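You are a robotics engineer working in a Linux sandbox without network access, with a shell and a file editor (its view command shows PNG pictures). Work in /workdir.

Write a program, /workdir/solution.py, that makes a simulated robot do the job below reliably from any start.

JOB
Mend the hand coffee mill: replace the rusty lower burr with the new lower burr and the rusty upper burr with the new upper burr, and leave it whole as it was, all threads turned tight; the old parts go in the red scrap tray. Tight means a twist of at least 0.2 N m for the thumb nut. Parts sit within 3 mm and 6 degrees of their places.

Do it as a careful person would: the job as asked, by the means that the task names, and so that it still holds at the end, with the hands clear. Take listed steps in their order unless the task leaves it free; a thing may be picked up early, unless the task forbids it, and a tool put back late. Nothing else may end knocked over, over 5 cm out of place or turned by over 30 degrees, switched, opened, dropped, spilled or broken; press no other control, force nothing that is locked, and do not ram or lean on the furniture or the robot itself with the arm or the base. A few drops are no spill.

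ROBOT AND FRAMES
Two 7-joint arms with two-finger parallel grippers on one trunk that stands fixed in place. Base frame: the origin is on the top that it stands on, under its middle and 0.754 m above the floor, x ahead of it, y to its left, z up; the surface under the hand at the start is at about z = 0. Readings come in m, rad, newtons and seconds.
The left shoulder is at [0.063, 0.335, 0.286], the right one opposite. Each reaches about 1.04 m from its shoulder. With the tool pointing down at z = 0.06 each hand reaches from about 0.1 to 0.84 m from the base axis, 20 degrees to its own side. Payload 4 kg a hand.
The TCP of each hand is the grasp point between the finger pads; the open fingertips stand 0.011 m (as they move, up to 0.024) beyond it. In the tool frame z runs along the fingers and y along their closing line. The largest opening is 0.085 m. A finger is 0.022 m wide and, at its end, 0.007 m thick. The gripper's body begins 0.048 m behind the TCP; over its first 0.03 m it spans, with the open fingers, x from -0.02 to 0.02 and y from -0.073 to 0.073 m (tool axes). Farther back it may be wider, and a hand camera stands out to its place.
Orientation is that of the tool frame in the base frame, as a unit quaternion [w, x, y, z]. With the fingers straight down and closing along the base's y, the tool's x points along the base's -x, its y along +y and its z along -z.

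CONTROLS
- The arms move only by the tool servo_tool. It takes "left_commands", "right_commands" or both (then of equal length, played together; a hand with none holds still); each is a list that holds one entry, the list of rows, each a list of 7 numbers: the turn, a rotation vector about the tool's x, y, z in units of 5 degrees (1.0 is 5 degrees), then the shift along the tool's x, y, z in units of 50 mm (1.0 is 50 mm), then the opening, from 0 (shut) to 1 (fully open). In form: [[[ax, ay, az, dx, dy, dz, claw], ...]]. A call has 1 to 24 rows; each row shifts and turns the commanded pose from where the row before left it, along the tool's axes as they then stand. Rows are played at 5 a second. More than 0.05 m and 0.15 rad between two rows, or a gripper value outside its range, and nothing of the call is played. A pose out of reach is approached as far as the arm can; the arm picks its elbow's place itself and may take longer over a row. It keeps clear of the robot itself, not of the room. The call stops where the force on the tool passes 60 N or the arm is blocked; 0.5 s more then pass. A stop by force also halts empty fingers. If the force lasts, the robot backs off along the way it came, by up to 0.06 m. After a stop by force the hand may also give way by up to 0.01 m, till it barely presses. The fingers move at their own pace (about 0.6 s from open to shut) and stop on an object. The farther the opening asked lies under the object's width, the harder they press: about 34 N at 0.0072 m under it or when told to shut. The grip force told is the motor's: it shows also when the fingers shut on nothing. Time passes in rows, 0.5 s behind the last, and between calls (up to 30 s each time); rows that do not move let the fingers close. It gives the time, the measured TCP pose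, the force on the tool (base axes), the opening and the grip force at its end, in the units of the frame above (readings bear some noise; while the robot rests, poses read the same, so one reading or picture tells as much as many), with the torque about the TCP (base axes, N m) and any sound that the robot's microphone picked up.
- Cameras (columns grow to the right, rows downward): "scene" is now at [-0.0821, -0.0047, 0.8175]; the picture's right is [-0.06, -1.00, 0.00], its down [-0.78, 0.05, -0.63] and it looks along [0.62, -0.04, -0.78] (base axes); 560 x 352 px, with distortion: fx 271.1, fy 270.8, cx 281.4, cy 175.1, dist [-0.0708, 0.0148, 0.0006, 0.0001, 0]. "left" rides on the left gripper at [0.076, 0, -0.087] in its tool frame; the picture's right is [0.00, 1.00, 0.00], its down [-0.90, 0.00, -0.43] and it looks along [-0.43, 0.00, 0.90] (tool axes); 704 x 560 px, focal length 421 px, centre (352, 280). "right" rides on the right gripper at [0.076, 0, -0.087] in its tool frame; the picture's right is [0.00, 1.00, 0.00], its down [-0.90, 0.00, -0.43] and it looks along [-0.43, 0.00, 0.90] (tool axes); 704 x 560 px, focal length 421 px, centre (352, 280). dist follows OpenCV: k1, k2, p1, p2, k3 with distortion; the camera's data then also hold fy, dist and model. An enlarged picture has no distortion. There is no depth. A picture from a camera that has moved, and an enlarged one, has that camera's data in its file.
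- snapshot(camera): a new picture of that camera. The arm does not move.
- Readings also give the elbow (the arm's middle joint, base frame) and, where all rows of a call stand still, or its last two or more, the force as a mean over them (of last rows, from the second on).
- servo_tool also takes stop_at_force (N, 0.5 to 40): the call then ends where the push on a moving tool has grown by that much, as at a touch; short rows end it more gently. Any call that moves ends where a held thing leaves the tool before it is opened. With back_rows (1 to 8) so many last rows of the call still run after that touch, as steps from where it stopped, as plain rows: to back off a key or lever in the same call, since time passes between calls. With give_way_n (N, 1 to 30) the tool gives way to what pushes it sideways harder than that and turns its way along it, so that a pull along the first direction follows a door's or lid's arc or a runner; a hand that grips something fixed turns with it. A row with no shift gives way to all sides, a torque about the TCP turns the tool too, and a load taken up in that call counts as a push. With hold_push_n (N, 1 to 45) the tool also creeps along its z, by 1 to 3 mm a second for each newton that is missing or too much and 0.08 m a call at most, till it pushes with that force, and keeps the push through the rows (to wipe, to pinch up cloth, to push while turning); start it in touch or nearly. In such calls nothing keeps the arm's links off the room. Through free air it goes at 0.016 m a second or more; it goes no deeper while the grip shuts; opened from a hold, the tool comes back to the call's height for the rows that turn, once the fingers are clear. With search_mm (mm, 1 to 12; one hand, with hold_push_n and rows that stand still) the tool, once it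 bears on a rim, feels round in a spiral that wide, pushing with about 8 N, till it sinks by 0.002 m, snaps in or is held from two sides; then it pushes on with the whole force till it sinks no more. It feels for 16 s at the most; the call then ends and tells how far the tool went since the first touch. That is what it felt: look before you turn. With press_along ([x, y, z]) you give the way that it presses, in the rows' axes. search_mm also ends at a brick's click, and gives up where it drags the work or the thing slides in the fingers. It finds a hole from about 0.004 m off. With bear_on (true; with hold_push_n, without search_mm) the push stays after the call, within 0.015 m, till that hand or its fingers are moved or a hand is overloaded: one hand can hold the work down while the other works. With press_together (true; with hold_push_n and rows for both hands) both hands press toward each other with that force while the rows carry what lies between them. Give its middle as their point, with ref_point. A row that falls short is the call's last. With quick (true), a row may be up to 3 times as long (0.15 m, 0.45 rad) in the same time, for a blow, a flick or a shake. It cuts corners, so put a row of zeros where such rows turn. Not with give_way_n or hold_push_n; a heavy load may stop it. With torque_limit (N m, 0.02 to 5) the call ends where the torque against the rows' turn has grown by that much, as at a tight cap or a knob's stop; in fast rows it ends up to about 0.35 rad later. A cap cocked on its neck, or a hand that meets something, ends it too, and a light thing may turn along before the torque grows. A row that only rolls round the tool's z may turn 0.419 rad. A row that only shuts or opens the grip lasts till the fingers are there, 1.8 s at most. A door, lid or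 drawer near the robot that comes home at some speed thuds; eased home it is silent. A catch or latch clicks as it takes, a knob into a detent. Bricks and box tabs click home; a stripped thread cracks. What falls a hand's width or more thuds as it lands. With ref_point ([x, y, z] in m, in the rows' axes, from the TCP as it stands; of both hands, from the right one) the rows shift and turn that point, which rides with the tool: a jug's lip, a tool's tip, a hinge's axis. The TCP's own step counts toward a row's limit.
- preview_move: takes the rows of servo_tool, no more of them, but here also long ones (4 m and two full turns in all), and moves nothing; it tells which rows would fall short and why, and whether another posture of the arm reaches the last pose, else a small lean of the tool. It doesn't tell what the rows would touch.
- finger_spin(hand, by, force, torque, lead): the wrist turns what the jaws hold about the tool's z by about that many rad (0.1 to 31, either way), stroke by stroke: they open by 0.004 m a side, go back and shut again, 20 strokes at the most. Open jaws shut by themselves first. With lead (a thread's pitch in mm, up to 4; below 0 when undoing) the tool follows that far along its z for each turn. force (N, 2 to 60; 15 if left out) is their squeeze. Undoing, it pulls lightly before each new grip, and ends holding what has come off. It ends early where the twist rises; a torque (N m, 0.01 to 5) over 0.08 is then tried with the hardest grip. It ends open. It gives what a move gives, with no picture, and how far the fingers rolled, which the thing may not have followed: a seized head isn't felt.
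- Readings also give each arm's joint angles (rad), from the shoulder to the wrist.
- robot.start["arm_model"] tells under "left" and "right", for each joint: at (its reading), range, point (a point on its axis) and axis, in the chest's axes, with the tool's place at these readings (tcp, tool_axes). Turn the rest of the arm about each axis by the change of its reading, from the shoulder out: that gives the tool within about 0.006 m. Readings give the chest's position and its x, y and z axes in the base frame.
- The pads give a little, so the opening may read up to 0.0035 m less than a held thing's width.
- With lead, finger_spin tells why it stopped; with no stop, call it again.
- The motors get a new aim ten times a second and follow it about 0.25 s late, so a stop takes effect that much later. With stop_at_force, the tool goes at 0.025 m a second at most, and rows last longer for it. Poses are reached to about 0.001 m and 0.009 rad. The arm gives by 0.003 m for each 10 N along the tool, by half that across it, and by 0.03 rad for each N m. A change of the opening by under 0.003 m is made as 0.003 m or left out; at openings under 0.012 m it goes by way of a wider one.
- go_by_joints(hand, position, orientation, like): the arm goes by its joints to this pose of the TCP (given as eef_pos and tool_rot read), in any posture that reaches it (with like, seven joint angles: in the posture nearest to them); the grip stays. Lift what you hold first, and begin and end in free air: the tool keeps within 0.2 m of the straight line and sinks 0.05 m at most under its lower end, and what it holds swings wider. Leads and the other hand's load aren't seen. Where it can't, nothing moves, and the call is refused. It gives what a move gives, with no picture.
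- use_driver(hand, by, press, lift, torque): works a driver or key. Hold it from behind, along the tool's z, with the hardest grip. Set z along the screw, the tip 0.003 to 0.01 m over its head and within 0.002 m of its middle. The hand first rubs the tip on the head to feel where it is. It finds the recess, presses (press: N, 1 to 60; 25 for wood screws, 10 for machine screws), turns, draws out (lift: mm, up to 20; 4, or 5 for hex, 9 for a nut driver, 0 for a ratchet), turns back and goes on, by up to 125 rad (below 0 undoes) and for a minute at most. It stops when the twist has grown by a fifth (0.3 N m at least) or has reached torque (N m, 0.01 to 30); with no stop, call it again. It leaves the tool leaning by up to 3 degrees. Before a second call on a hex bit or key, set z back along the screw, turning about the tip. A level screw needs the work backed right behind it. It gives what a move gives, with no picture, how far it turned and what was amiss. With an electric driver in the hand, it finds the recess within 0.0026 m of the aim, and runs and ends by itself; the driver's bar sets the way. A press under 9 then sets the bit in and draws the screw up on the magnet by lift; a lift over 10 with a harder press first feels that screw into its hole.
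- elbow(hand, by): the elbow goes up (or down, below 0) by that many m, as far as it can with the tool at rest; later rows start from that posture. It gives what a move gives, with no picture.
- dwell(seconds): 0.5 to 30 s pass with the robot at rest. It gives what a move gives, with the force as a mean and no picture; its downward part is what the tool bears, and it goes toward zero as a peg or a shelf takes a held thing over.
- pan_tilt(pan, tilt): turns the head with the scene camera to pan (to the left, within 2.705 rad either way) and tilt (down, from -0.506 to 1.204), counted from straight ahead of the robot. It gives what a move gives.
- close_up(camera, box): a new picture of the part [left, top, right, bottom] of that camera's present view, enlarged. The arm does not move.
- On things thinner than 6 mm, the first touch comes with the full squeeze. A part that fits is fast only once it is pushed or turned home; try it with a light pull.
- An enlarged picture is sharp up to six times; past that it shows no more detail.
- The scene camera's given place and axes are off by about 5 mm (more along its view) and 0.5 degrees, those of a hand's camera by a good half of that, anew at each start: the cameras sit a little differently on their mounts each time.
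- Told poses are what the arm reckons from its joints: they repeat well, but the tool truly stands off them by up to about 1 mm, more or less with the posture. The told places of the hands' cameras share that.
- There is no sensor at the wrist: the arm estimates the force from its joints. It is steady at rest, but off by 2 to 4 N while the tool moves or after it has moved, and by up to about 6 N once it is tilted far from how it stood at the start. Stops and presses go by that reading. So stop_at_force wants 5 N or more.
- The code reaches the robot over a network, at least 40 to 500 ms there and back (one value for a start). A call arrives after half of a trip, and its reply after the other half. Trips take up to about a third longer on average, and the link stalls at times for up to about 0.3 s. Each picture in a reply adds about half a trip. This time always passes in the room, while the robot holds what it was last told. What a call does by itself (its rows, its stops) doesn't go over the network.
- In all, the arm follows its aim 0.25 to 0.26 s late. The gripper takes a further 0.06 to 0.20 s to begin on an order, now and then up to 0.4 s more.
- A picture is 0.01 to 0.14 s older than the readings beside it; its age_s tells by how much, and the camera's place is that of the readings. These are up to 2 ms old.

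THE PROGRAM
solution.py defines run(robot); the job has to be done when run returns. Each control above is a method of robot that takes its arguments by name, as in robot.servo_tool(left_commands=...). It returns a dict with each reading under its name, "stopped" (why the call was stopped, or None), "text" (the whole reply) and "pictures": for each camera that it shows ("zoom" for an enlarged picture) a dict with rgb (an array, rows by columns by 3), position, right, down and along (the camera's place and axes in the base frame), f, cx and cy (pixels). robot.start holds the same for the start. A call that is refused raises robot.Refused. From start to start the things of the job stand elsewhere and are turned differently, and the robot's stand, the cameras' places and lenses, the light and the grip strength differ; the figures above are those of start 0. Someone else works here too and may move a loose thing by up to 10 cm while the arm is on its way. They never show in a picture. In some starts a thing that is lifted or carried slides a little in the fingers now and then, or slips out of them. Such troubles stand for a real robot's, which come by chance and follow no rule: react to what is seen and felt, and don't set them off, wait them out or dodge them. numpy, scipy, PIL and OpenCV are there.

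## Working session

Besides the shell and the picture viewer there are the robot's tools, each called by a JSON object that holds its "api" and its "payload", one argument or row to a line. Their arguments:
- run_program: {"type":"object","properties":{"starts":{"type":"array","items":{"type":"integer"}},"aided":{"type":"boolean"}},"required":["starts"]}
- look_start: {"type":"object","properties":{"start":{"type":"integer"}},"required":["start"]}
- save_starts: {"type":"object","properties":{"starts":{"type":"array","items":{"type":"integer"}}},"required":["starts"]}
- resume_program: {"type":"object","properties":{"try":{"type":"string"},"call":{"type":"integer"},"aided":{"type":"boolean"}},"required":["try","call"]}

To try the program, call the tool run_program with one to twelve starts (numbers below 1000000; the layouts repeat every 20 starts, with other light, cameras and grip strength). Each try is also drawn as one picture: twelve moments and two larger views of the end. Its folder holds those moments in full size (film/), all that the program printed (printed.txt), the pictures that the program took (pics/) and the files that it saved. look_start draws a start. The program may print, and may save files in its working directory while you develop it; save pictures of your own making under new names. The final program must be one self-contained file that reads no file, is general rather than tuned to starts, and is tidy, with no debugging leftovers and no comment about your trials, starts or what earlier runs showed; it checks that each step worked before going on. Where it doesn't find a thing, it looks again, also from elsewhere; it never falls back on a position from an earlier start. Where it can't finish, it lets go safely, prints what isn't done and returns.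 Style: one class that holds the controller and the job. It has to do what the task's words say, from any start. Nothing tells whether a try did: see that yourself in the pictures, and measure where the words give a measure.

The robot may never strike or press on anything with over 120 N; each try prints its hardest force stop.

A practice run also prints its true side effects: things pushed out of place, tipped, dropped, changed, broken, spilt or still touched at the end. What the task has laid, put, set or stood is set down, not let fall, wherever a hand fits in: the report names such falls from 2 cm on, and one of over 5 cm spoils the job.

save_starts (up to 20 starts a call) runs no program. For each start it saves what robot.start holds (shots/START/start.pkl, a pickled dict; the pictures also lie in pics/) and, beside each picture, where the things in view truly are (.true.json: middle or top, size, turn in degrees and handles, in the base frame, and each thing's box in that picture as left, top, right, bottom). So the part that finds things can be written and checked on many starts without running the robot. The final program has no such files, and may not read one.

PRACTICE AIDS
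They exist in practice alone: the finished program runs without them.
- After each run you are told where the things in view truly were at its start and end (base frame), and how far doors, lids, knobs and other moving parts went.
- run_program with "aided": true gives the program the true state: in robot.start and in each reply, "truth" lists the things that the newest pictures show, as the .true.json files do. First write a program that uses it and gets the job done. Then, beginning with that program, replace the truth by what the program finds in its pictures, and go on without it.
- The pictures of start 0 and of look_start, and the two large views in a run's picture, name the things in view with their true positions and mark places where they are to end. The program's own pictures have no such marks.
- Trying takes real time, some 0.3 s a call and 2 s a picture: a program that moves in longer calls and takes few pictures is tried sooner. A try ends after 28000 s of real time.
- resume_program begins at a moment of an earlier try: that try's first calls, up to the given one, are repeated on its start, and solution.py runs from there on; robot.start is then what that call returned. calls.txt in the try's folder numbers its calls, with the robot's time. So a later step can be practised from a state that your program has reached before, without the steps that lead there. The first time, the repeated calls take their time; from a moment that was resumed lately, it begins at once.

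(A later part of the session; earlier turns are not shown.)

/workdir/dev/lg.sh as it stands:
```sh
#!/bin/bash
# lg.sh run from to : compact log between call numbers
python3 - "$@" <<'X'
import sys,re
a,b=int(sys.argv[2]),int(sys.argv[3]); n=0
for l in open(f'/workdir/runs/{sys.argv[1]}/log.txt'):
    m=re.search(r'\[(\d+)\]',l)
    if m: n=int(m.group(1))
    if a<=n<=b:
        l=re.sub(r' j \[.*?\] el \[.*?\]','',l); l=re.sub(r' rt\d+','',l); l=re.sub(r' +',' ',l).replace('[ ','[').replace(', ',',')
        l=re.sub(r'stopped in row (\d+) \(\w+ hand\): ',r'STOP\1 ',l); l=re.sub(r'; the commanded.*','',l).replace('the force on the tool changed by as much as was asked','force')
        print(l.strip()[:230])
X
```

```bash
cd /workdir; dev/lg.sh 023_start1 235 245; echo; dev/lg.sh 023_start9 248 258; echo; dev/lg.sh 023_start10 495 505;echo; dev/lg.sh 023_start12 488 496; echo; grep -n -B3 -A3 "passed its limit" runs/023_start8/log.txt | cut -c1-260; ls runs/023_start1
```

```text
[236] t608.4 r look_at.travel [402.7 -328.9 311.6] h69.8 e [0.6 0.2 -0.3] [0.1 0. -0.2] F [-3.0,-2.1,2.7] Tz -0.31 w 0.0423
LIES [235] thumb nut True 90 [471.3 -129.5 11.3] lean 0.9 yaw 63.8 [(0.36,0,0),(0.67,90,64),(0.36,180,0)] cpu 2 TRUE [0.471,-0.13,0.026] [0.008,0.044] yaw 154.0 tilt 90
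[239] t618.3 r close_in.travel [476.1 -121.1 309.7] h63.7 e [0.4 0.4 -0.3] [0. 0. -0.1] F [1.0,-1.1,-0.3] Tz -0.16 w 0.0423
[240] t626.0 r travel.move [476.4 -119.5 155.2] h64.1 e [0.7 2. 66.6] [1.9 -1.3 0.3] F [0.1,-1.0,2.1] Tz 0.0 w 0.0423 ["STOP18 force
Mishap: the right hand did not get where it should.
[241] t628.4 r back_off.feel [476.3 -120.5 194.4] h64.2 e [-0.1 -1. -0.8] [-0.4 0. 0. ] F [-0.3,-0.1,-0.1] Tz -0.1 w 0.0423
[242] t629.9 r travel.move [477. -119.2 309.1] h64.1 e [0.6 0.3 -0.9] [-0. 0.3 -0. ] F [1.4,0.1,0.0] Tz -0.13 w 0.0423
[243] t632.2 r top_view.travel [547.3 -58.6 374.1] h70.0 e [0.2 -0.2 0.7] [-0. 0.2 0. ] F [-1.3,-0.1,0.5] Tz -0.28 w 0.0423
NUT 8 244 None TRUE [0.471,-0.13,0.026] [0.008,0.044] yaw 154.0 tilt 90
[245] t634.5 r look_at.travel [462.7 -159.2 410.1] h69.8 e [-0.2 -0.3 0.7] [-0.1 -0.2 -0.2] F [-1.2,-1.1,0.3] Tz -0.16 w 0.0423

[249] t540.3 r look_at.travel [430.8 -316.2 311.4] h70.3 e [-0. -0.3 -0.3] [0.1 0.2 0.3] F [-0.2,-0.6,-1.0] Tz 0.01 w 0.0421
LIES [248] thumb nut True 90 [500.1 -117.6 11.3] lean 0.8 yaw 119.9 [(0.64,90,120),(0.37,180,0),(0.43,0,0)] cpu 2 TRUE [0.5,-0.12,0.026] [0.01,0.042] yaw 30.0 tilt 90
[253] t550.3 r close_in.travel [492.5 -104. 309.8] h119.6 e [0.5 0.3 -0.2] [0.1 0.1 -0.3] F [-1.5,-2.2,1.2] Tz 0.1 w 0.0421
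[254] t555.6 r travel.move [492.5 -103.7 206.4] h120.2 e [0.5 0.6 123.1] [0.5 -0.3 0.3] F [-1.9,-2.6,2.6] Tz 0.18 w 0.0421 ["STOP12 force
Mishap: the right hand did not get where it should.
[255] t557.8 r back_off.feel [492.1 -103.7 246.4] h120.2 e [-0.4 0. 0. ] [-0.5 0.2 0.1] F [-2.3,-0.2,-0.1] Tz 0.03 w 0.0421
[256] t558.8 r travel.move [492.2 -103.3 309.9] h120.2 e [-0.3 0.4 -0.1] [-0.3 0.2 0.1] F [-0.7,-2.6,1.5] Tz 0.18 w 0.0421
[258] t563.2 r top_view.travel [545.5 -58.1 373.7] h70.0 e [-0.1 -0.3 0.3] [-0.2 0.1 -0. ] F [-0.8,0.1,-0.3] Tz -0.18 w 0.0421
NUT 8 259 None TRUE [0.5,-0.12,0.026] [0.01,0.042] yaw 29.0 tilt 90

[496] t1139.5 r look_at.travel [388.7 -341.2 313.1] h69.7 e [0.3 0. 0.1] [-0.1 0.1 -0.3] F [0.1,2.0,1.6] Tz 0.18 w 0.0412
LIES [495] thumb nut True 90 [458. -141.2 13. ] lean 1.3 yaw 114.9 [(0.72,90,115),(0.37,0,0),(0.37,180,0)] cpu 2 TRUE [0.458,-0.14,0.026] [0.006,0.046] yaw -155.0 tilt 90
[499] t1147.7 r close_in.travel [453.2 -132.8 309.8] h114.9 e [-0.4 0.5 -0.2] [-0.1 -0.1 -0. ] F [0.4,0.8,0.3] Tz 0.19 w 0.0412
[500] t1157.2 r travel.move [453.6 -133.2 89.7] h114.9 e [-0. 0.1 -0.7] [-0. -0. 0.] F [-0.3,1.0,0.7] Tz 0.19 w 0.0412
[501] t1159.1 r close_in.feel [453.7 -134.7 70. ] h114.6 e [0.1 -1.4 24.6] [0.1 -0.1 -0.3] F [0.3,-0.2,1.1] Tz 0.01 w 0.0412 ["STOP6 force
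Mishap: the fingers met something above the thumb nut.
[502] t1161.4 r back_off.feel [453.1 -132.3 110. ] h114.8 e [-0.5 1. -0. ] [-0. -0. -0.1] F [0.8,0.9,-0.1] Tz 0.06 w 0.0412
[503] t1163.2 r travel.move [453.4 -133. 310.3] h114.8 e [-0.2 0.3 0.3] [0.1 -0.1 -0.1] F [-1.2,1.1,-0.8] Tz 0.37 w 0.0412
[505] t1167.2 r top_view.travel [547.2 -59.5 375.2] h70.1 e [0.4 0.5 0.4] [0.1 -0. 0.1] F [-1.1,3.3,0.9] Tz 0.02 w 0.0412
NUT 8 506 None TRUE [0.458,-0.14,0.026] [0.006,0.046] yaw -155.0 tilt 90

[489] t1101.9 r look_at.travel [353.8 -280.9 311.1] h69.9 e [-0. -0.1 -0.8] [-0.1 0. -0.1] F [1.7,0.9,1.1] Tz 0.46 w 0.0413
LIES [488] thumb nut True 90 [424.7 -81.8 12.2] lean 0.8 yaw 70.2 [(0.72,90,70),(0.3,0,0),(0.39,180,0)] cpu 2 TRUE [0.426,-0.082,0.026] [0.012,0.04] yaw -19.0 tilt 90
[492] t1111.9 r close_in.travel [427.7 -73. 309.2] h70.2 e [0.1 0.3 -0.8] [-0.2 0.1 -0. ] F [-0.1,0.0,-0.3] Tz -0.11 w 0.0413
[493] t1119.3 r travel.move [427.9 -71.8 154.7] h70.5 e [0.3 1.5 65.1] [0.9 -0.8 0.3] F [-0.5,-0.9,3.6] Tz -0.14 w 0.0413 ["STOP18 force
Mishap: the right hand did not get where it should.
[494] t1121.5 r back_off.feel [428. -72.2 194.3] h70.2 e [0.1 -0.4 -0.4] [-0.6 0.8 -0.4] F [-0.6,0.1,-0.2] Tz -0.09 w 0.0413
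[495] t1123.0 r travel.move [429.3 -70.4 310.2] h70.2 e [1.4 1.4 0.2] [-0.9 0.6 -0.3] F [-0.3,1.4,0.3] Tz 0.02 w 0.0413
[496] t1125.3 r top_view.travel [496.2 -7.9 373.1] h70.2 e [-0.2 0.6 -0.3] [-0.1 0.1 0.2] F [0.8,0.2,1.5] Tz 0.18 w 0.0413
NUT 8 497 None TRUE [0.426,-0.082,0.026] [0.012,0.04] yaw -19.0 tilt 90

424-  [285] t744.2 rt1129 r look_at.travel [ 406.7 -287.5  311. ] h70.1 e [ 0.3 -0.2 -0.4] [-0.2 -0.   0.1] F [3.7, -1.5, 1.6] Tz 0.45 w 0.0413 j [-1.   0.2 -0.4  2.1 -0.9  1.3  2.3] el [ 10.9 -41.5  69.5] 
425-LIES [284] thumb nut True 90 [476.1 -86.   12.7] lean 0.6 yaw 63.9 [(0.73, 90, 64), (0.39, 180, 0), (0.41, 0, 0)] cpu 2 TRUE [0.476, -0.085, 0.026] [0.008, 0.044] yaw 154.0 tilt 90
426-  [288] t753.6 rt1140 r close_in.travel [480.1 -77.8 309.6] h63.8 e [ 0.3 -0.1 -0.4] [ 0.3  0.1 -0.1] F [-0.4, -0.9, 0.7] Tz -0.11 w 0.0413 j [ 0.8  0.6  0.4  1.  -0.1  1.7  0.6] el [ 23.6 -15.6  62.6] 
427:  [289] t762.5 rt1154 r travel.move [483.1 -75.4 123.7] h63.6 e [ 3.3  2.3 33.6] [ 1.6 -1.4 -0.2] F [-0.5, 1.0, 2.1] Tz 0.1 w 0.0413 j [ 0.8  0.8  0.4  1.4 -0.1  1.2  0.6] el [ 26.5 -12.3  59. ] ['stops so far: 1, the hardest at 60 N', 'stopped in row 21 (
428-Mishap: the right hand did not get where it should.
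429-  [290] t765.1 rt1162 r back_off.feel [483.6 -75.9 162.7] h63.6 e [ 0.5 -0.5 -1. ] [-0.4  0.2 -0. ] F [-0.4, 0.1, -0.3] Tz 0.03 w 0.0413 j [ 0.8  0.7  0.4  1.4 -0.1  1.3  0.6] el [ 25.5 -13.3  60.3] ['stops so far: 1, the hardest at 60 N']
430-  [291] t766.9 rt1164 r travel.move [484.7 -75.2 310.1] h63.8 e [1.6 0.2 0.1] [-0.3  0.3  0.1] F [-0.4, 0.8, -1.0] Tz 0.02 w 0.0413 j [ 0.8  0.6  0.4  1.  -0.1  1.7  0.6] el [ 23.5 -15.9  62.8] ['stops so far: 1, the hardest at 60 N']
calls.txt
film
film.png
log.pkl
log.txt
pics
printed.txt
solution.py
```

```bash
cd /workdir; grep -n -m1 -B4 -A2 "hardest at 60" runs/023_start8/log.txt | cut -c1-420; echo; dev/lg.sh 023_start0 325 365 | cut -c1-200; echo;  dev/lg.sh 023_start0 455 467 | cut -c1-200; dev/lg.sh 023_start14 142 156 | cut -c1-200;
```

```text
423-  [283] t739.2 rt1124 r travel.move [ 468.4 -117.4  374.9] h69.9 e [ 0.2 -0.  -0.3] [ 0.2  0.2 -0.1] F [1.0, -0.1, 1.0] Tz 0.06 w 0.0413 j [ 0.1  0.2 -0.1  1.6 -0.4  1.2  1.1] el [ 12.5 -32.6  70.2] 
424-  [285] t744.2 rt1129 r look_at.travel [ 406.7 -287.5  311. ] h70.1 e [ 0.3 -0.2 -0.4] [-0.2 -0.   0.1] F [3.7, -1.5, 1.6] Tz 0.45 w 0.0413 j [-1.   0.2 -0.4  2.1 -0.9  1.3  2.3] el [ 10.9 -41.5  69.5] 
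425-LIES [284] thumb nut True 90 [476.1 -86.   12.7] lean 0.6 yaw 63.9 [(0.73, 90, 64), (0.39, 180, 0), (0.41, 0, 0)] cpu 2 TRUE [0.476, -0.085, 0.026] [0.008, 0.044] yaw 154.0 tilt 90
426-  [288] t753.6 rt1140 r close_in.travel [480.1 -77.8 309.6] h63.8 e [ 0.3 -0.1 -0.4] [ 0.3  0.1 -0.1] F [-0.4, -0.9, 0.7] Tz -0.11 w 0.0413 j [ 0.8  0.6  0.4  1.  -0.1  1.7  0.6] el [ 23.6 -15.6  62.6] 
427:  [289] t762.5 rt1154 r travel.move [483.1 -75.4 123.7] h63.6 e [ 3.3  2.3 33.6] [ 1.6 -1.4 -0.2] F [-0.5, 1.0, 2.1] Tz 0.1 w 0.0413 j [ 0.8  0.8  0.4  1.4 -0.1  1.2  0.6] el [ 26.5 -12.3  59. ] ['stops so far: 1, the hardest at 60 N', 'stopped in row 21 (right hand): the force on the tool passed its limit at 60 N (the readings are from after the stop); the commanded pose is now the m']
428-Mishap: the right hand did not get where it should.
429-  [290] t765.1 rt1162 r back_off.feel [483.6 -75.9 162.7] h63.6 e [ 0.5 -0.5 -1. ] [-0.4  0.2 -0. ] F [-0.4, 0.1, -0.3] Tz 0.03 w 0.0413 j [ 0.8  0.7  0.4  1.4 -0.1  1.3  0.6] el [ 25.5 -13.3  60.3] ['stops so far: 1, the hardest at 60 N']

[325] t855.8 l lift.feel [381.6 169.7 107.9] h-89.8 e [0.1 -0.6 0.7] [0.1 0.3 0.2] F [-0.4,1.0,-1.0] Tz 0.0 w 0.0044
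[326] t857.7 l travel.move [381.7 169.8 230.7] h-90.0 e [0.2 -0.5 -109.4] [-0. -0.1 0. ] F [-1.6,1.4,-0.2] Tz 0.11 w 0.0 ['STOP5 the held thing left the tool
Mishap: the hopper slipped out of the fingers.
[327] t859.0 l back_off.fingers [381.7 169.7 230.6] h-90.0 e [0. -0.1 -0.1] [0.1 -0.1 0. ] F [-1.6,1.4,-0.1] Tz 0.1 w 0.01
[328] t861.6 l back_off.feel [381.9 170.1 270.5] h-90.0 e [0.2 0.3 -0.2] [0.1 -0.1 0. ] F [-1.6,-0.1,-0.4] Tz -0.06 w 0.01
[329] t863.1 l travel.move [381.6 169.7 310.1] h-90.0 e [-0.1 -0.1 0.1] [-0. 0. -0.] F [-0.8,-0.3,1.0] Tz 0.05 w 0.01
[330] t865.8 l look_at.travel [425.6 199.1 408.1] h-89.8 e [0.3 0.1 -0.3] [0.1 0.1 0.2] F [-0.6,-0.3,-0.4] Tz -0.07 w 0.01
[332] t867.7 l travel.move [417.1 196.2 374.3] h-89.9 e [-0.4 -0.3 -0.1] [0.1 0.1 0.1] F [-1.6,-0.5,0.1] Tz 0.03 w 0.01
[334] t871.8 l look_at.travel [417.9 376.2 310.5] h-89.9 e [0.4 -0.6 -0.1] [0.2 0.1 0.1] F [-1.1,0.6,-2.5] Tz 0.1 w 0.01
LIES [333] hopper True 54 [408.8 167.7 12.1] lean 2.5 yaw -0.8 [(0.27,0,0),(0.68,54,-1),(0.26,180,0)] cpu 6 TRUE [0.401,0.168,0.043] [-0.012,0.098] yaw 90.0 tilt 53
[338] t890.9 l close_in.travel [427.1 121.2 309.8] h-0.8 e [0.2 -0.9 -0.2] [-0.2 0.1 -0. ] F [0.0,0.1,0.6] Tz 0.09 w 0.01
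[339] t899.4 l travel.move [426.8 121.3 118.7] h-0.8 e [-0.1 -0.8 0.5] [-0.2 0.1 -0. ] F [-0.8,-0.3,1.3] Tz -0.01 w 0.0188
[340] t902.9 l close_in.feel [427. 121.4 85.6] h-0.9 e [0.1 -0.7 12.4] [-0.6 -0.2 -0.2] F [-0.1,-1.0,0.2] Tz -0.1 w 0.0188 ["STOP12 force
Mishap: the fingers met something above the hopper.
[341] t905.4 l back_off.feel [427.6 121.3 126.1] h-0.9 e [0.7 -0.8 0.5] [-0.2 -0.3 -0.2] F [0.4,0.4,0.7] Tz 0.04 w 0.0188
[342] t907.7 l travel.move [426.6 121.7 311. ] h-0.9 e [-0.3 -0.4 1. ] [-0.3 -0.3 -0.1] F [-0.2,-0.4,0.9] Tz -0.23 w 0.0188
[345] t917.3 l look_at.travel [404. 194.5 408.7] h-89.9 e [-0.1 -0.5 0.3] [0. 0. 0.1] F [-0.3,1.3,-0.1] Tz -0.09 w 0.0188
[347] t919.3 l travel.move [404.1 192.3 374.5] h-90.0 e [0.1 -0.4 0.1] [-0.1 0.1 -0. ] F [-2.1,0.1,-0.6] Tz 0.06 w 0.0188
[349] t923.4 l look_at.travel [404.3 373. 310.4] h-89.9 e [0.3 -0. -0.2] [-0.2 0.1 0.1] F [-1.1,1.7,-2.2] Tz 0.03 w 0.0188
LIES [348] hopper True 54 [408.2 162.6 13. ] lean 5.8 yaw -6.6 [(0.52,54,0),(0.27,180,0),(0.28,0,0)] cpu 7 TRUE [0.401,0.168,0.043] [-0.012,0.098] yaw 90.0 tilt 53
[353] t942.4 l close_in.travel [422.8 123.4 309.8] h-6.7 e [0. -1. -0.2] [-0. -0.1 -0.1] F [-0.5,1.0,0.8] Tz -0.01 w 0.0188
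[354] t950.8 l travel.move [423.2 124.1 125.4] h-6.6 e [0.4 -0.3 0.6] [0. -0.1 -0. ] F [-0.3,0.7,0.1] Tz 0.19 w 0.0188
[355] t954.9 l close_in.feel [422.6 124.6 80.6] h-6.6 e [-0.2 0.2 0.8] [0. -0.1 -0. ] F [-0.7,0.0,0.0] Tz 0.02 w 0.0188
[356] t956.3 l grip.fingers [422.7 124.5 80.8] h-6.6 e [-0.1 0.1 1. ] [0. -0.1 -0. ] F [-0.8,-0.1,-0.1] Tz 0.01 w 0.0
Mishap: the fingers did not close on the hopper.
[357] t957.8 l back_off.fingers [422.7 124.5 80.7] h-6.6 e [-0.1 0.1 0.9] [0. -0.1 -0. ] F [-0.8,-0.1,-0.1] Tz 0.01 w 0.01
[358] t960.6 l back_off.feel [423.1 124.6 120.5] h-6.6 e [0.3 0.2 0.7] [0. -0.1 -0. ] F [0.6,0.9,-1.1] Tz 0.03 w 0.01
[359] t962.7 l travel.move [423.1 125.2 310.6] h-6.6 e [0.3 0.8 0.6] [0. -0.4 0. ] F [-0.4,1.0,-0.5] Tz -0.06 w 0.01
[362] t971.9 l look_at.travel [403.7 194.5 408.8] h-90.0 e [-0.3 -0.6 0.4] [-0.2 -0.1 0. ] F [-1.6,-0.5,-0.6] Tz -0.02 w 0.01
[364] t973.8 l travel.move [408.3 195.6 374.4] h-90.1 e [0.2 -0.4 -0. ] [-0.1 -0. -0.1] F [-1.1,0.5,-0.6] Tz 0.04 w 0.01
LIES [365] hopper True 54 [401.7 144.9 12.9] lean 1.4 yaw -26.8 [(0.64,54,-23),(0.26,0,0),(0.28,180,0)] cpu 5 TRUE [0.394,0.15,0.043] [-0.024,0.11] yaw 100.0 tilt 53

[455] t1221.7 r travel.move [503.4 41.3 310.1] h-89.2 e [-0.2 0. -0.4] [0. -0.2 0. ] F [0.3,0.6,-1.4] Tz 0.06 w 0.036
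FIT [456] crank sup 0.74 col 0.94 [504.2 20.2 224.2] lean 0.0 yaw -89.2 moved [0.3 -0.1 0.2] TRUE [0.505,0.064,0.244] [0.22,0.269] yaw 91.0 tilt 3
MISFIT crank 0.07 axis [504.1 20.2 12. ] lean 0.0 yaw 0.6
STEP bring ('right','thumb nut','mill') call 456 cpu 74
[457] t1233.0 r find.travel [563. -131.4 309.7] h70.0 e [-0.5 -0.2 -0.3] [-0.1 -0.1 0. ] F [0.9,1.7,-1.2] Tz 0.07 w 0.036
[458] t1235.0 r travel.move [563.6 -131.5 99.2] h70.0 e [0.1 -0.3 0.1] [-0.3 -0. 0. ] F [0.0,0.4,0.4] Tz 0.01 w 0.042
FIT [459] thumb nut sup 0.80 col 1.00 [563.6 -131.1 11.7] lean 0.0 yaw 0.0 moved [0.1 0.1 -0.3] TRUE [0.565,-0.131,0.021] [0.012,0.03] yaw 105.0 tilt 0
[460] t1237.0 r travel.move [563.2 -131.5 83.6] h70.0 e [-0.4 -0.4 -0.6] [-0.2 0. 0. ] F [0.3,-0.2,0.5] Tz 0.1 w 0.042
[461] t1241.2 r close_in.feel [563.1 -131. 39.1] h70.0 e [-0.5 0.1 -0.1] [-0.3 -0. 0. ] F [-0.2,0.5,0.6] Tz 0.06 w 0.042
[462] t1243.2 r grip.fingers [563.2 -131. 39.3] h70.0 e [-0.4 0.1 0.1] [-0.1 -0.1 0. ] F [-0.2,0.6,0.7] Tz 0.08 w 0.0
Mishap: the fingers did not close on the thumb nut.
[463] t1244.6 r back_off.fingers [563.1 -131. 39.2] h70.0 e [-0.5 0.1 -0. ] [-0.1 -0.1 0. ] F [-0.1,0.5,0.5] Tz 0.08 w 0.01
[464] t1247.1 r back_off.feel [563.4 -131.3 78.9] h70.0 e [-0.2 -0.2 -0.3] [-0.1 -0.1 0. ] F [0.5,1.0,-0.8] Tz -0.06 w 0.01
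[465] t1250.0 r travel.move [564.3 -131. 309.4] h70.0 e [0.7 0.1 -0.6] [-0.3 -0. 0. ] F [0.2,0.6,0.3] Tz -0.08 w 0.042
[466] t1252.2 r top_view.travel [495.4 -8.3 373. ] h69.9 e [-0.2 0. -0.3] [0.1 0. -0.1] F [2.0,-1.2,-3.6] Tz 0.11 w 0.042
NUT 1 467 None TRUE [0.511,-0.099,0.021] [0.012,0.03] yaw 104.0 tilt 0
[143] t332.6 r look_at.travel [358.3 -312.9 311. ] h70.0 e [0.2 -0.2 -0.7] [0. 0.2 0. ] F [0.0,0.2,0.1] Tz 0.14 w 0.042
LIES [142] thumb nut True 180 [429.3 -116.9 11.7] lean 0.8 yaw 0.0 [(0.48,90,-114),(0.81,0,0),(0.87,180,0)] cpu 2 TRUE [0.429,-0.116,0.021] [0.012,0.03] yaw 21.0 tilt 180
[147] t346.6 r close_in.travel [440.6 -118.2 309.1] h-10.3 e [0.2 0.4 -0.9] [-0. 0. -0.2] F [-2.3,-1.8,-1.0] Tz -0.06 w 0.042
[148] t356.2 r travel.move [440.6 -118.4 82. ] h-10.0 e [0.2 0.2 -0.7] [0.3 0. -0. ] F [-2.6,-0.5,-0.4] Tz 0.13 w 0.042
[149] t360.0 r close_in.feel [440.2 -118.5 37.7] h-10.0 e [-0.2 0.1 -0. ] [0.3 0. -0. ] F [-3.1,-0.6,1.2] Tz 0.12 w 0.042
[150] t361.1 r grip.fingers [440.1 -118.6 37.7] h-10.0 e [-0.3 -0. -0. ] [0.3 0. -0. ] F [-3.1,-0.7,1.2] Tz 0.11 w 0.0
Mishap: the fingers did not close on the thumb nut.
[151] t362.1 r back_off.fingers [440.1 -118.6 37.6] h-10.0 e [-0.3 -0. -0.1] [0.3 0. -0. ] F [-3.1,-0.6,1.2] Tz 0.12 w 0.01
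[152] t364.2 r back_off.feel [441.1 -118.4 77.9] h-10.0 e [0.7 0.2 0.2] [0.3 -0.1 -0. ] F [-2.9,-0.6,-2.6] Tz -0.14 w 0.01
[153] t366.1 r travel.move [441. -118.9 310.4] h-10.1 e [0.6 -0.3 0.4] [0.2 0.1 -0. ] F [-2.2,-0.1,-1.5] Tz -0.2 w 0.042
[156] t372.9 r top_view.travel [496.9 -9.5 372.7] h69.8 e [-0. -0.3 -0.7] [0.1 0.1 -0.2] F [-1.0,-0.2,-0.3] Tz 0.04 w 0.042
NUT 1 157 None TRUE [0.475,-0.143,0.021] [0.012,0.03] yaw 16.0 tilt 180
```

```bash
cd /workdir; for d in runs/023_*; do echo $d; grep -E "fish_out.fingers|MISFIT" $d/log.txt | sed -E 's/.*fish_out.fingers \[([^]]*)\].* w ([0-9.]+).*/  fish \1 w \2/; s/ axis.*//' | tr '\n' ';'; echo; done; dev/lg.sh 023_start14 570 612 | cut -c1-190
```

```text
runs/023_start0
  fish 502.   17.  206.6 w 0.0281;  fish 498.3   9.1 211.2 w 0.0272; MISFIT housing 0.8; MISFIT housing 0.26; MISFIT hopper 0.04; MISFIT crank 0.07;  fish 501.7  17.3 206.5 w 0.026; MISFIT housing 0.34; MISFIT hopper 0.08; MISFIT crank 0.31; MISFIT thumb nut 0.11; MISFIT thumb nut 0.07; MISFIT hopper 0.43; MISFIT crank 0.5;
runs/023_start1
  fish 551.8 -31.6 206.6 w 0.0281;
runs/023_start10
  fish 552.8 -34.1 207.1 w 0.028; MISFIT housing 0.35; MISFIT hopper 0.2; MISFIT crank 0.21;  fish 556.  -34.5 206.5 w 0.0268;  fish 559.8 -41.5 211.4 w 0.0272;
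runs/023_start11
 MISFIT housing 0.55; MISFIT housing 0.35; MISFIT hopper 0.3; MISFIT crank 0.17;  fish 556.1 -34.5 207.6 w 0.0279; MISFIT housing 0.49; MISFIT housing 0.22; MISFIT hopper 0.42; MISFIT crank 0.05; MISFIT thumb nut 0.06; MISFIT thumb nut 0.01; MISFIT hopper 0.73; MISFIT crank 0.04;
runs/023_start12
  fish 503.2  16.6 206.2 w 0.0276; MISFIT housing 0.4; MISFIT hopper 0.39; MISFIT crank 0.6; MISFIT crank 0.36;  fish 502.8  17.3 205.8 w 0.0268;
runs/023_start14
  fish 505.6  15.4 206.1 w 0.0276; MISFIT housing 0.6; MISFIT housing 0.41; MISFIT hopper 0.31; MISFIT crank 0.19;  fish 502.2  17.1 206.5 w 0.0268; MISFIT housing 0.58; MISFIT housing 0.47; MISFIT hopper 0.29; MISFIT crank 0.18; MISFIT thumb nut 0.07; MISFIT thumb nut 0.02; MISFIT hopper 0.33; MISFIT crank 0.14;
runs/023_start2
  fish 557.4 -32.  206.9 w 0.0256; MISFIT housing 0.17; MISFIT hopper 0.22; MISFIT crank 0.28;  fish 552.9 -32.1 207.5 w 0.0276; MISFIT housing 0.13; MISFIT hopper 0.18; MISFIT crank 0.28; MISFIT thumb nut 0.07; MISFIT thumb nut 0.09; MISFIT hopper 0.42; MISFIT crank 0.06;
runs/023_start58
  fish 500.5  21.  207.  w 0.0277; MISFIT housing 0.07; MISFIT hopper 0.22; MISFIT crank 0.05;  fish 502.7  18.8 206.5 w 0.0271;
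runs/023_start8
  fish 554.8  15.9 207.4 w 0.0275;
runs/023_start9
  fish 549.1 -28.8 208.6 w 0.0281;
[570] t1223.9 r travel.move [486.2 -150.4 310.1] h69.8 e [-0.2 0. 0.1] [-0.1 -0.1 -0.2] F [0.3,1.4,-2.4] Tz 0.03 w 0.0276
[571] t1225.7 r travel.move [504.5 20.7 309.6] h69.9 e [-0.4 0.9 -0.4] [-0.1 -0.1 -0.1] F [-0.6,0.0,-0.9] Tz -0.07 w 0.0276
FIT [572] hopper sup 0.85 col 0.89 [505.9 19. 164.2] lean 0.0 yaw -90.0 moved [0. 0.2 0.2] TRUE [0.506,0.019,0.191] [0.164,0.218] yaw 90.0 tilt 0
FIT [572] hopper sup 0.42 col 0.51 [502.6 31.2 174.4] lean 21.9 yaw -90.0 moved [-3.3 0.5 0.2] TRUE [0.506,0.019,0.191] [0.164,0.218] yaw 90.0 tilt 0
FIT [572] hopper sup 0.41 col 0.54 [495.7 29.7 174.4] lean 20.1 yaw -88.9 moved [-6.1 -0.3 0.2] TRUE [0.506,0.019,0.191] [0.164,0.218] yaw 90.0 tilt 0
FIT [572] hopper sup 0.46 col 0.44 [492.2 26.8 174. ] lean 21.4 yaw -87.7 moved [-6.1 -1.1 -0.2] TRUE [0.506,0.019,0.191] [0.164,0.218] yaw 90.0 tilt 0
FIT [572] hopper sup 0.44 col 0.78 [487.9 27.8 174.1] lean 25.3 yaw -87.8 moved [-7.8 3. -0.2] TRUE [0.506,0.019,0.191] [0.164,0.218] yaw 90.0 tilt 0
FIT [572] hopper sup 0.46 col 0.74 [484.6 22.8 174.1] lean 29.7 yaw -89.5 moved [-9.7 1.9 -0.1] TRUE [0.506,0.019,0.191] [0.164,0.218] yaw 90.0 tilt 0
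FIT [572] hopper sup 0.51 col 0.71 [487. 18.5 174. ] lean 23.5 yaw -90.6 moved [-7.2 1.7 -0.2] TRUE [0.506,0.019,0.191] [0.164,0.218] yaw 90.0 tilt 0
FIT [572] hopper sup 0.52 col 0.84 [490.8 8.5 174.3] lean 25.3 yaw -93.4 moved [-4.9 -4.5 0.1] TRUE [0.506,0.019,0.191] [0.164,0.218] yaw 90.0 tilt 0
FIT [572] hopper sup 0.51 col 0.83 [491.1 6.7 173.9] lean 26.5 yaw -92.0 moved [-7.2 -3.1 -0.4] TRUE [0.506,0.019,0.191] [0.164,0.218] yaw 90.0 tilt 0
FIT [572] hopper sup 0.49 col 0.60 [501.7 2.6 174.6] lean 23.4 yaw -91.5 moved [-0.1 -5.1 0.3] TRUE [0.506,0.019,0.191] [0.164,0.218] yaw 90.0 tilt 0
FIT [572] hopper sup 0.44 col 0.57 [507.2 3.8 174.3] lean 24.7 yaw -90.0 moved [1.3 -3.2 0.1] TRUE [0.506,0.019,0.191] [0.164,0.218] yaw 90.0 tilt 0
FIT [572] hopper sup 0.53 col 0.78 [511.9 1.4 174.1] lean 25.4 yaw -88.1 moved [1.9 -6.3 -0.1] TRUE [0.506,0.019,0.191] [0.164,0.218] yaw 90.0 tilt 0
FIT [572] hopper sup 0.51 col 0.64 [516.5 0.4 174.3] lean 23.9 yaw -86.8 moved [3. -9.4 0.1] TRUE [0.506,0.019,0.191] [0.164,0.218] yaw 90.0 tilt 0
FIT [572] hopper sup 0.44 col 0.63 [523.2 11.2 174.4] lean 23.2 yaw -87.1 moved [7. -1.8 0.2] TRUE [0.506,0.019,0.191] [0.164,0.218] yaw 90.0 tilt 0
FIT [572] hopper sup 0.44 col 0.50 [521.9 10.2 174.4] lean 22.5 yaw -88.7 moved [4.3 -6.6 0.2] TRUE [0.506,0.019,0.191] [0.164,0.218] yaw 90.0 tilt 0
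FIT [572] hopper sup 0.43 col 0.68 [522. 14.9 173.8] lean 29.4 yaw -89.8 moved [4.5 -6. -0.4] TRUE [0.506,0.019,0.191] [0.164,0.218] yaw 90.0 tilt 0
FIT [572] hopper sup 0.47 col 0.57 [526.3 22.7 173.9] lean 29.8 yaw -92.3 moved [10.1 -2.1 -0.3] TRUE [0.506,0.019,0.191] [0.164,0.218] yaw 90.0 tilt 0
FIT [572] hopper sup 0.42 col 0.57 [518.1 32.4 173.7] lean 26.6 yaw -93.3 moved [4.6 4.5 -0.5] TRUE [0.506,0.019,0.191] [0.164,0.218] yaw 90.0 tilt 0
FIT [572] hopper sup 0.41 col 0.59 [510.2 37.8 174.1] lean 27.5 yaw -92.1 moved [0.3 7.9 -0.1] TRUE [0.506,0.019,0.191] [0.164,0.218] yaw 90.0 tilt 0
FIT [573] thumb nut sup 0.82 col 1.00 [504.5 19.8 282.4] lean 0.7 yaw 69.9 moved [0.1 -0.7 0. ] TRUE [0.504,0.02,0.292] [0.282,0.301] yaw 127.0 tilt 1
[574] t1227.2 r travel.move [505. 21.1 291.1] h69.9 e [0.1 0.2 -0.1] [0.3 -0.1 -0.1] F [0.2,1.6,-0.5] Tz 0.08 w 0.0276
[575] t1228.1 r thread_on.feel [504.6 20.8 281.7] h69.9 e [-0.3 -0.1 -0.6] [0.3 -0. -0.1] F [0.0,2.9,-0.1] Tz 0.16 w 0.0276
[576] t1228.9 r thread_on.move [504.6 20.8 281.3] h69.9 e [-0.6 -0. 0. ] [0.3 -0. -0.1] F [0.0,2.8,0.0] Tz 0.15 w 0.0276
[577] t1231.6 r lower.feel [504.9 19.9 269.9] h69.8 e [-0.3 -0.9 2.7] [0. -0.1 -0.2] F [-2.1,1.8,1.0] Tz 0.04 w 0.0276 ["STOP10 force
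[578] t1232.5 r let_go.fingers [505.1 20.9 269.5] h69.8 e [-0.1 0.1 -0.4] [0. -0.1 -0.2] F [-1.5,1.4,0.2] Tz -0.02 w 0.0416
[579] t1233.5 r travel.move [504.6 19.4 331. ] h69.9 e [-0.3 -0.3 0.5] [-0. -0.2 -0.1] F [-0.7,0.7,-2.3] Tz -0.01 w 0.0416
FIT [580] thumb nut sup 0.83 col 1.00 [505.1 19.8 242.5] lean 0.0 yaw 69.8 moved [0.2 0.1 -0.5] TRUE [0.505,0.02,0.252] [0.243,0.261] yaw 127.0 tilt 0
MISFIT thumb nut 0.07 axis [505.1 19.8 12. ] lean 0.0 yaw -0.3
STEP fasten ('right','thumb nut') call 580 cpu 61
[581] t1234.4 r travel.move [504.9 19.3 330. ] h69.9 e [-0.2 -0.5 -0.5] [-0.1 -0.1 -0.1] F [-0.6,0.7,-2.3] Tz 0.02 w 0.0416
FIT [582] thumb nut sup 0.84 col 1.00 [504.9 19.6 242.6] lean 0.0 yaw 69.8 moved [-0.2 -0.1 -0.4] TRUE [0.505,0.02,0.252] [0.243,0.261] yaw 127.0 tilt 0
MISFIT thumb nut 0.02 axis [504.9 19.7 12. ] lean 0.0 yaw -0.3
[583] t1235.3 r travel.move [504.6 19.5 315.7] h69.9 e [-0.3 -0.1 0.2] [-0.1 -0.1 -0.1] F [-0.9,2.6,0.3] Tz 0.16 w 0.0416
[584] t1239.0 r close_in.feel [504.8 18.8 269.7] h69.9 e [-0.1 -0.8 -0.8] [-0.1 -0.1 -0.1] F [-1.8,1.2,1.6] Tz -0.04 w 0.0416
[585] t1239.8 r stroke.fingers [504.8 19. 270.5] h69.9 e [-0.1 -0.6 0. ] [-0.1 -0.1 -0.1] F [-1.9,1.6,1.1] Tz -0.01 w 0.0416
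[586] t1242.2 r stroke.roll [504.7 19.4 270.2] h190.0 e [-0.2 -0.2 -0.3] [0.2 0.1 -0. ] F [-0.8,1.8,-1.3] Tz 0.1 w 0.0416
[587] t1243.4 r grip.fingers [504.7 19.9 270.4] h189.9 e [-0.2 0.3 -0.1] [0.2 0.1 -0.1] F [-0.5,3.2,-0.8] Tz 0.11 w 0.0276
[588] t1248.6 r stroke.roll [504.9 19.4 269.3] h-110.4 e [-0. -0.2 -0.2] [0.1 -0.1 -0.4] F [0.0,1.4,1.6] Tz 0.05 w 0.0276
[589] t1249.5 r stroke.fingers [504.9 19.5 269.2] h-110.0 e [-0. -0.1 -0.3] [-0.1 -0.1 0. ] F [0.0,1.2,-0.3] Tz -0.06 w 0.0424
[590] t1254.8 r stroke.roll [505.5 19. 269.2] h190.1 e [0.6 -0.6 -0.3] [0.2 -0.1 0.1] F [-1.3,0.7,0.2] Tz 0.07 w 0.0424
[591] t1256.0 r grip.fingers [504.5 19.7 269.3] h190.2 e [-0.4 0.1 -0.2] [0.2 -0.2 0.2] F [-1.2,1.2,0.7] Tz -0.05 w 0.0276
[592] t1264.5 r stroke.roll [504.8 19.4 268.2] h-109.8 e [-0.1 -0.2 -0.2] [0.3 0. 0.2] F [0.6,2.3,2.7] Tz 0.08 w 0.0276
[593] t1265.4 r stroke.fingers [504.9 19.4 266.8] h-110.0 e [-0. -0.2 -1.6] [0.3 0. 0. ] F [-0.7,1.3,-0.6] Tz -0.02 w 0.0424
[594] t1270.5 r stroke.roll [505.3 18.8 268.1] h190.0 e [0.4 -0.8 -0.3] [0.1 -0.1 -0. ] F [-1.5,1.4,-0.5] Tz 0.0 w 0.0424
[595] t1271.5 r grip.fingers [504.9 19.9 268.2] h190.0 e [-0. 0.3 -0.2] [0.1 -0.1 -0. ] F [-0.6,2.4,0.1] Tz 0.06 w 0.0276
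[596] t1276.5 r stroke.roll [505.1 19.6 267.3] h-110.0 e [0.2 -0. -0.1] [0.2 -0. 0. ] F [0.5,1.1,2.5] Tz -0.02 w 0.0276
[597] t1277.5 r stroke.fingers [505.1 19.8 265.9] h-110.0 e [0.2 0.2 -1.5] [0.2 -0. 0. ] F [0.4,0.8,0.2] Tz 0.1 w 0.0424
[598] t1282.7 r stroke.roll [505.2 19.1 266.5] h190.2 e [0.3 -0.5 -0.9] [0.1 -0.1 0.2] F [-0.9,0.9,-2.5] Tz 0.02 w 0.0424
[599] t1283.8 r grip.fingers [505.1 19.7 266.7] h190.1 e [0.2 0.1 -0.7] [0.2 -0.1 0.1] F [0.4,2.8,-1.9] Tz -0.08 w 0.0276
[600] t1286.2 r stroke.roll [505.2 19.8 266.4] h82.2 e [0.3 0.2 0.1] [0.2 0.3 -167.8] F [1.3,1.4,0.6] Tz -0.05 w 0.0276 ['STOP6 the torque grew by the amount asked
TWIST 0.3 False ['fingers rolled: 1.501'] gap 1.5 [115.0,91.0]
[603] t1294.5 r stroke.fingers [505.2 19.7 266. ] h-3.4 e [0. 0. 0.] [-0. -0.1 -0. ] F [-1.6,2.1,-0.3] Tz -0.01 w 0.0416
[604] t1298.2 r stroke.roll [505.2 20. 266.3] h190.1 e [0. 0.3 0.3] [0.4 0. 0.1] F [-1.0,1.5,-1.0] Tz -0.04 w 0.0416
[605] t1299.3 r grip.fingers [505. 19.7 266. ] h190.1 e [-0.2 0. 0. ] [0.3 -0.1 0.1] F [0.1,0.9,-0.1] Tz -0.12 w 0.028
[606] t1302.3 r stroke.roll [505.1 19.6 265.8] h109.7 e [-0.1 -0.1 0.8] [0.5 0.6 -140.3] F [-2.2,1.6,-0.1] Tz -0.14 w 0.028 ['STOP4 the torque grew by the amount asked
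TWIST 0.3 False ['fingers rolled: 1.501'] gap 1.22 [-51.0,91.0]
[609] t1310.5 r stroke.fingers [504.9 19.2 265.2] h23.9 e [-0.2 -0.1 -0.3] [0. -0. 0.] F [0.5,1.0,-1.2] Tz 0.13 w 0.042
[610] t1313.6 r stroke.roll [505.3 19. 265.3] h190.1 e [0.2 -0.3 -0.2] [-0. 0.2 0.1] F [-1.1,1.9,-0.1] Tz 0.08 w 0.042
[611] t1314.8 r grip.fingers [505.2 19.6 265.1] h190.1 e [0.1 0.3 -0.4] [-0. 0.3 0.1] F [-1.4,0.9,0.0] Tz 0.18 w 0.0276
[612] t1317.8 r stroke.roll [504.9 19.5 264.8] h41.7 e [-0.2 0.2 0.3] [-0.3 -1.1 151.7] F [-0.9,0.4,-1.2] Tz -0.31 w 0.0276 ['STOP8 the torque grew by the amount asked
TWIST 0.3 True ['fingers rolled: 0.0','stopped: the twist at the wrist rose to the torque asked for'] gap 0.71 [165.0,90.0]
TWIST 0.4 True ['fingers rolled: 0.017','stopped: the twist at the wrist rose to the torque asked for'] gap 0.71 [164.0,90.0]
```

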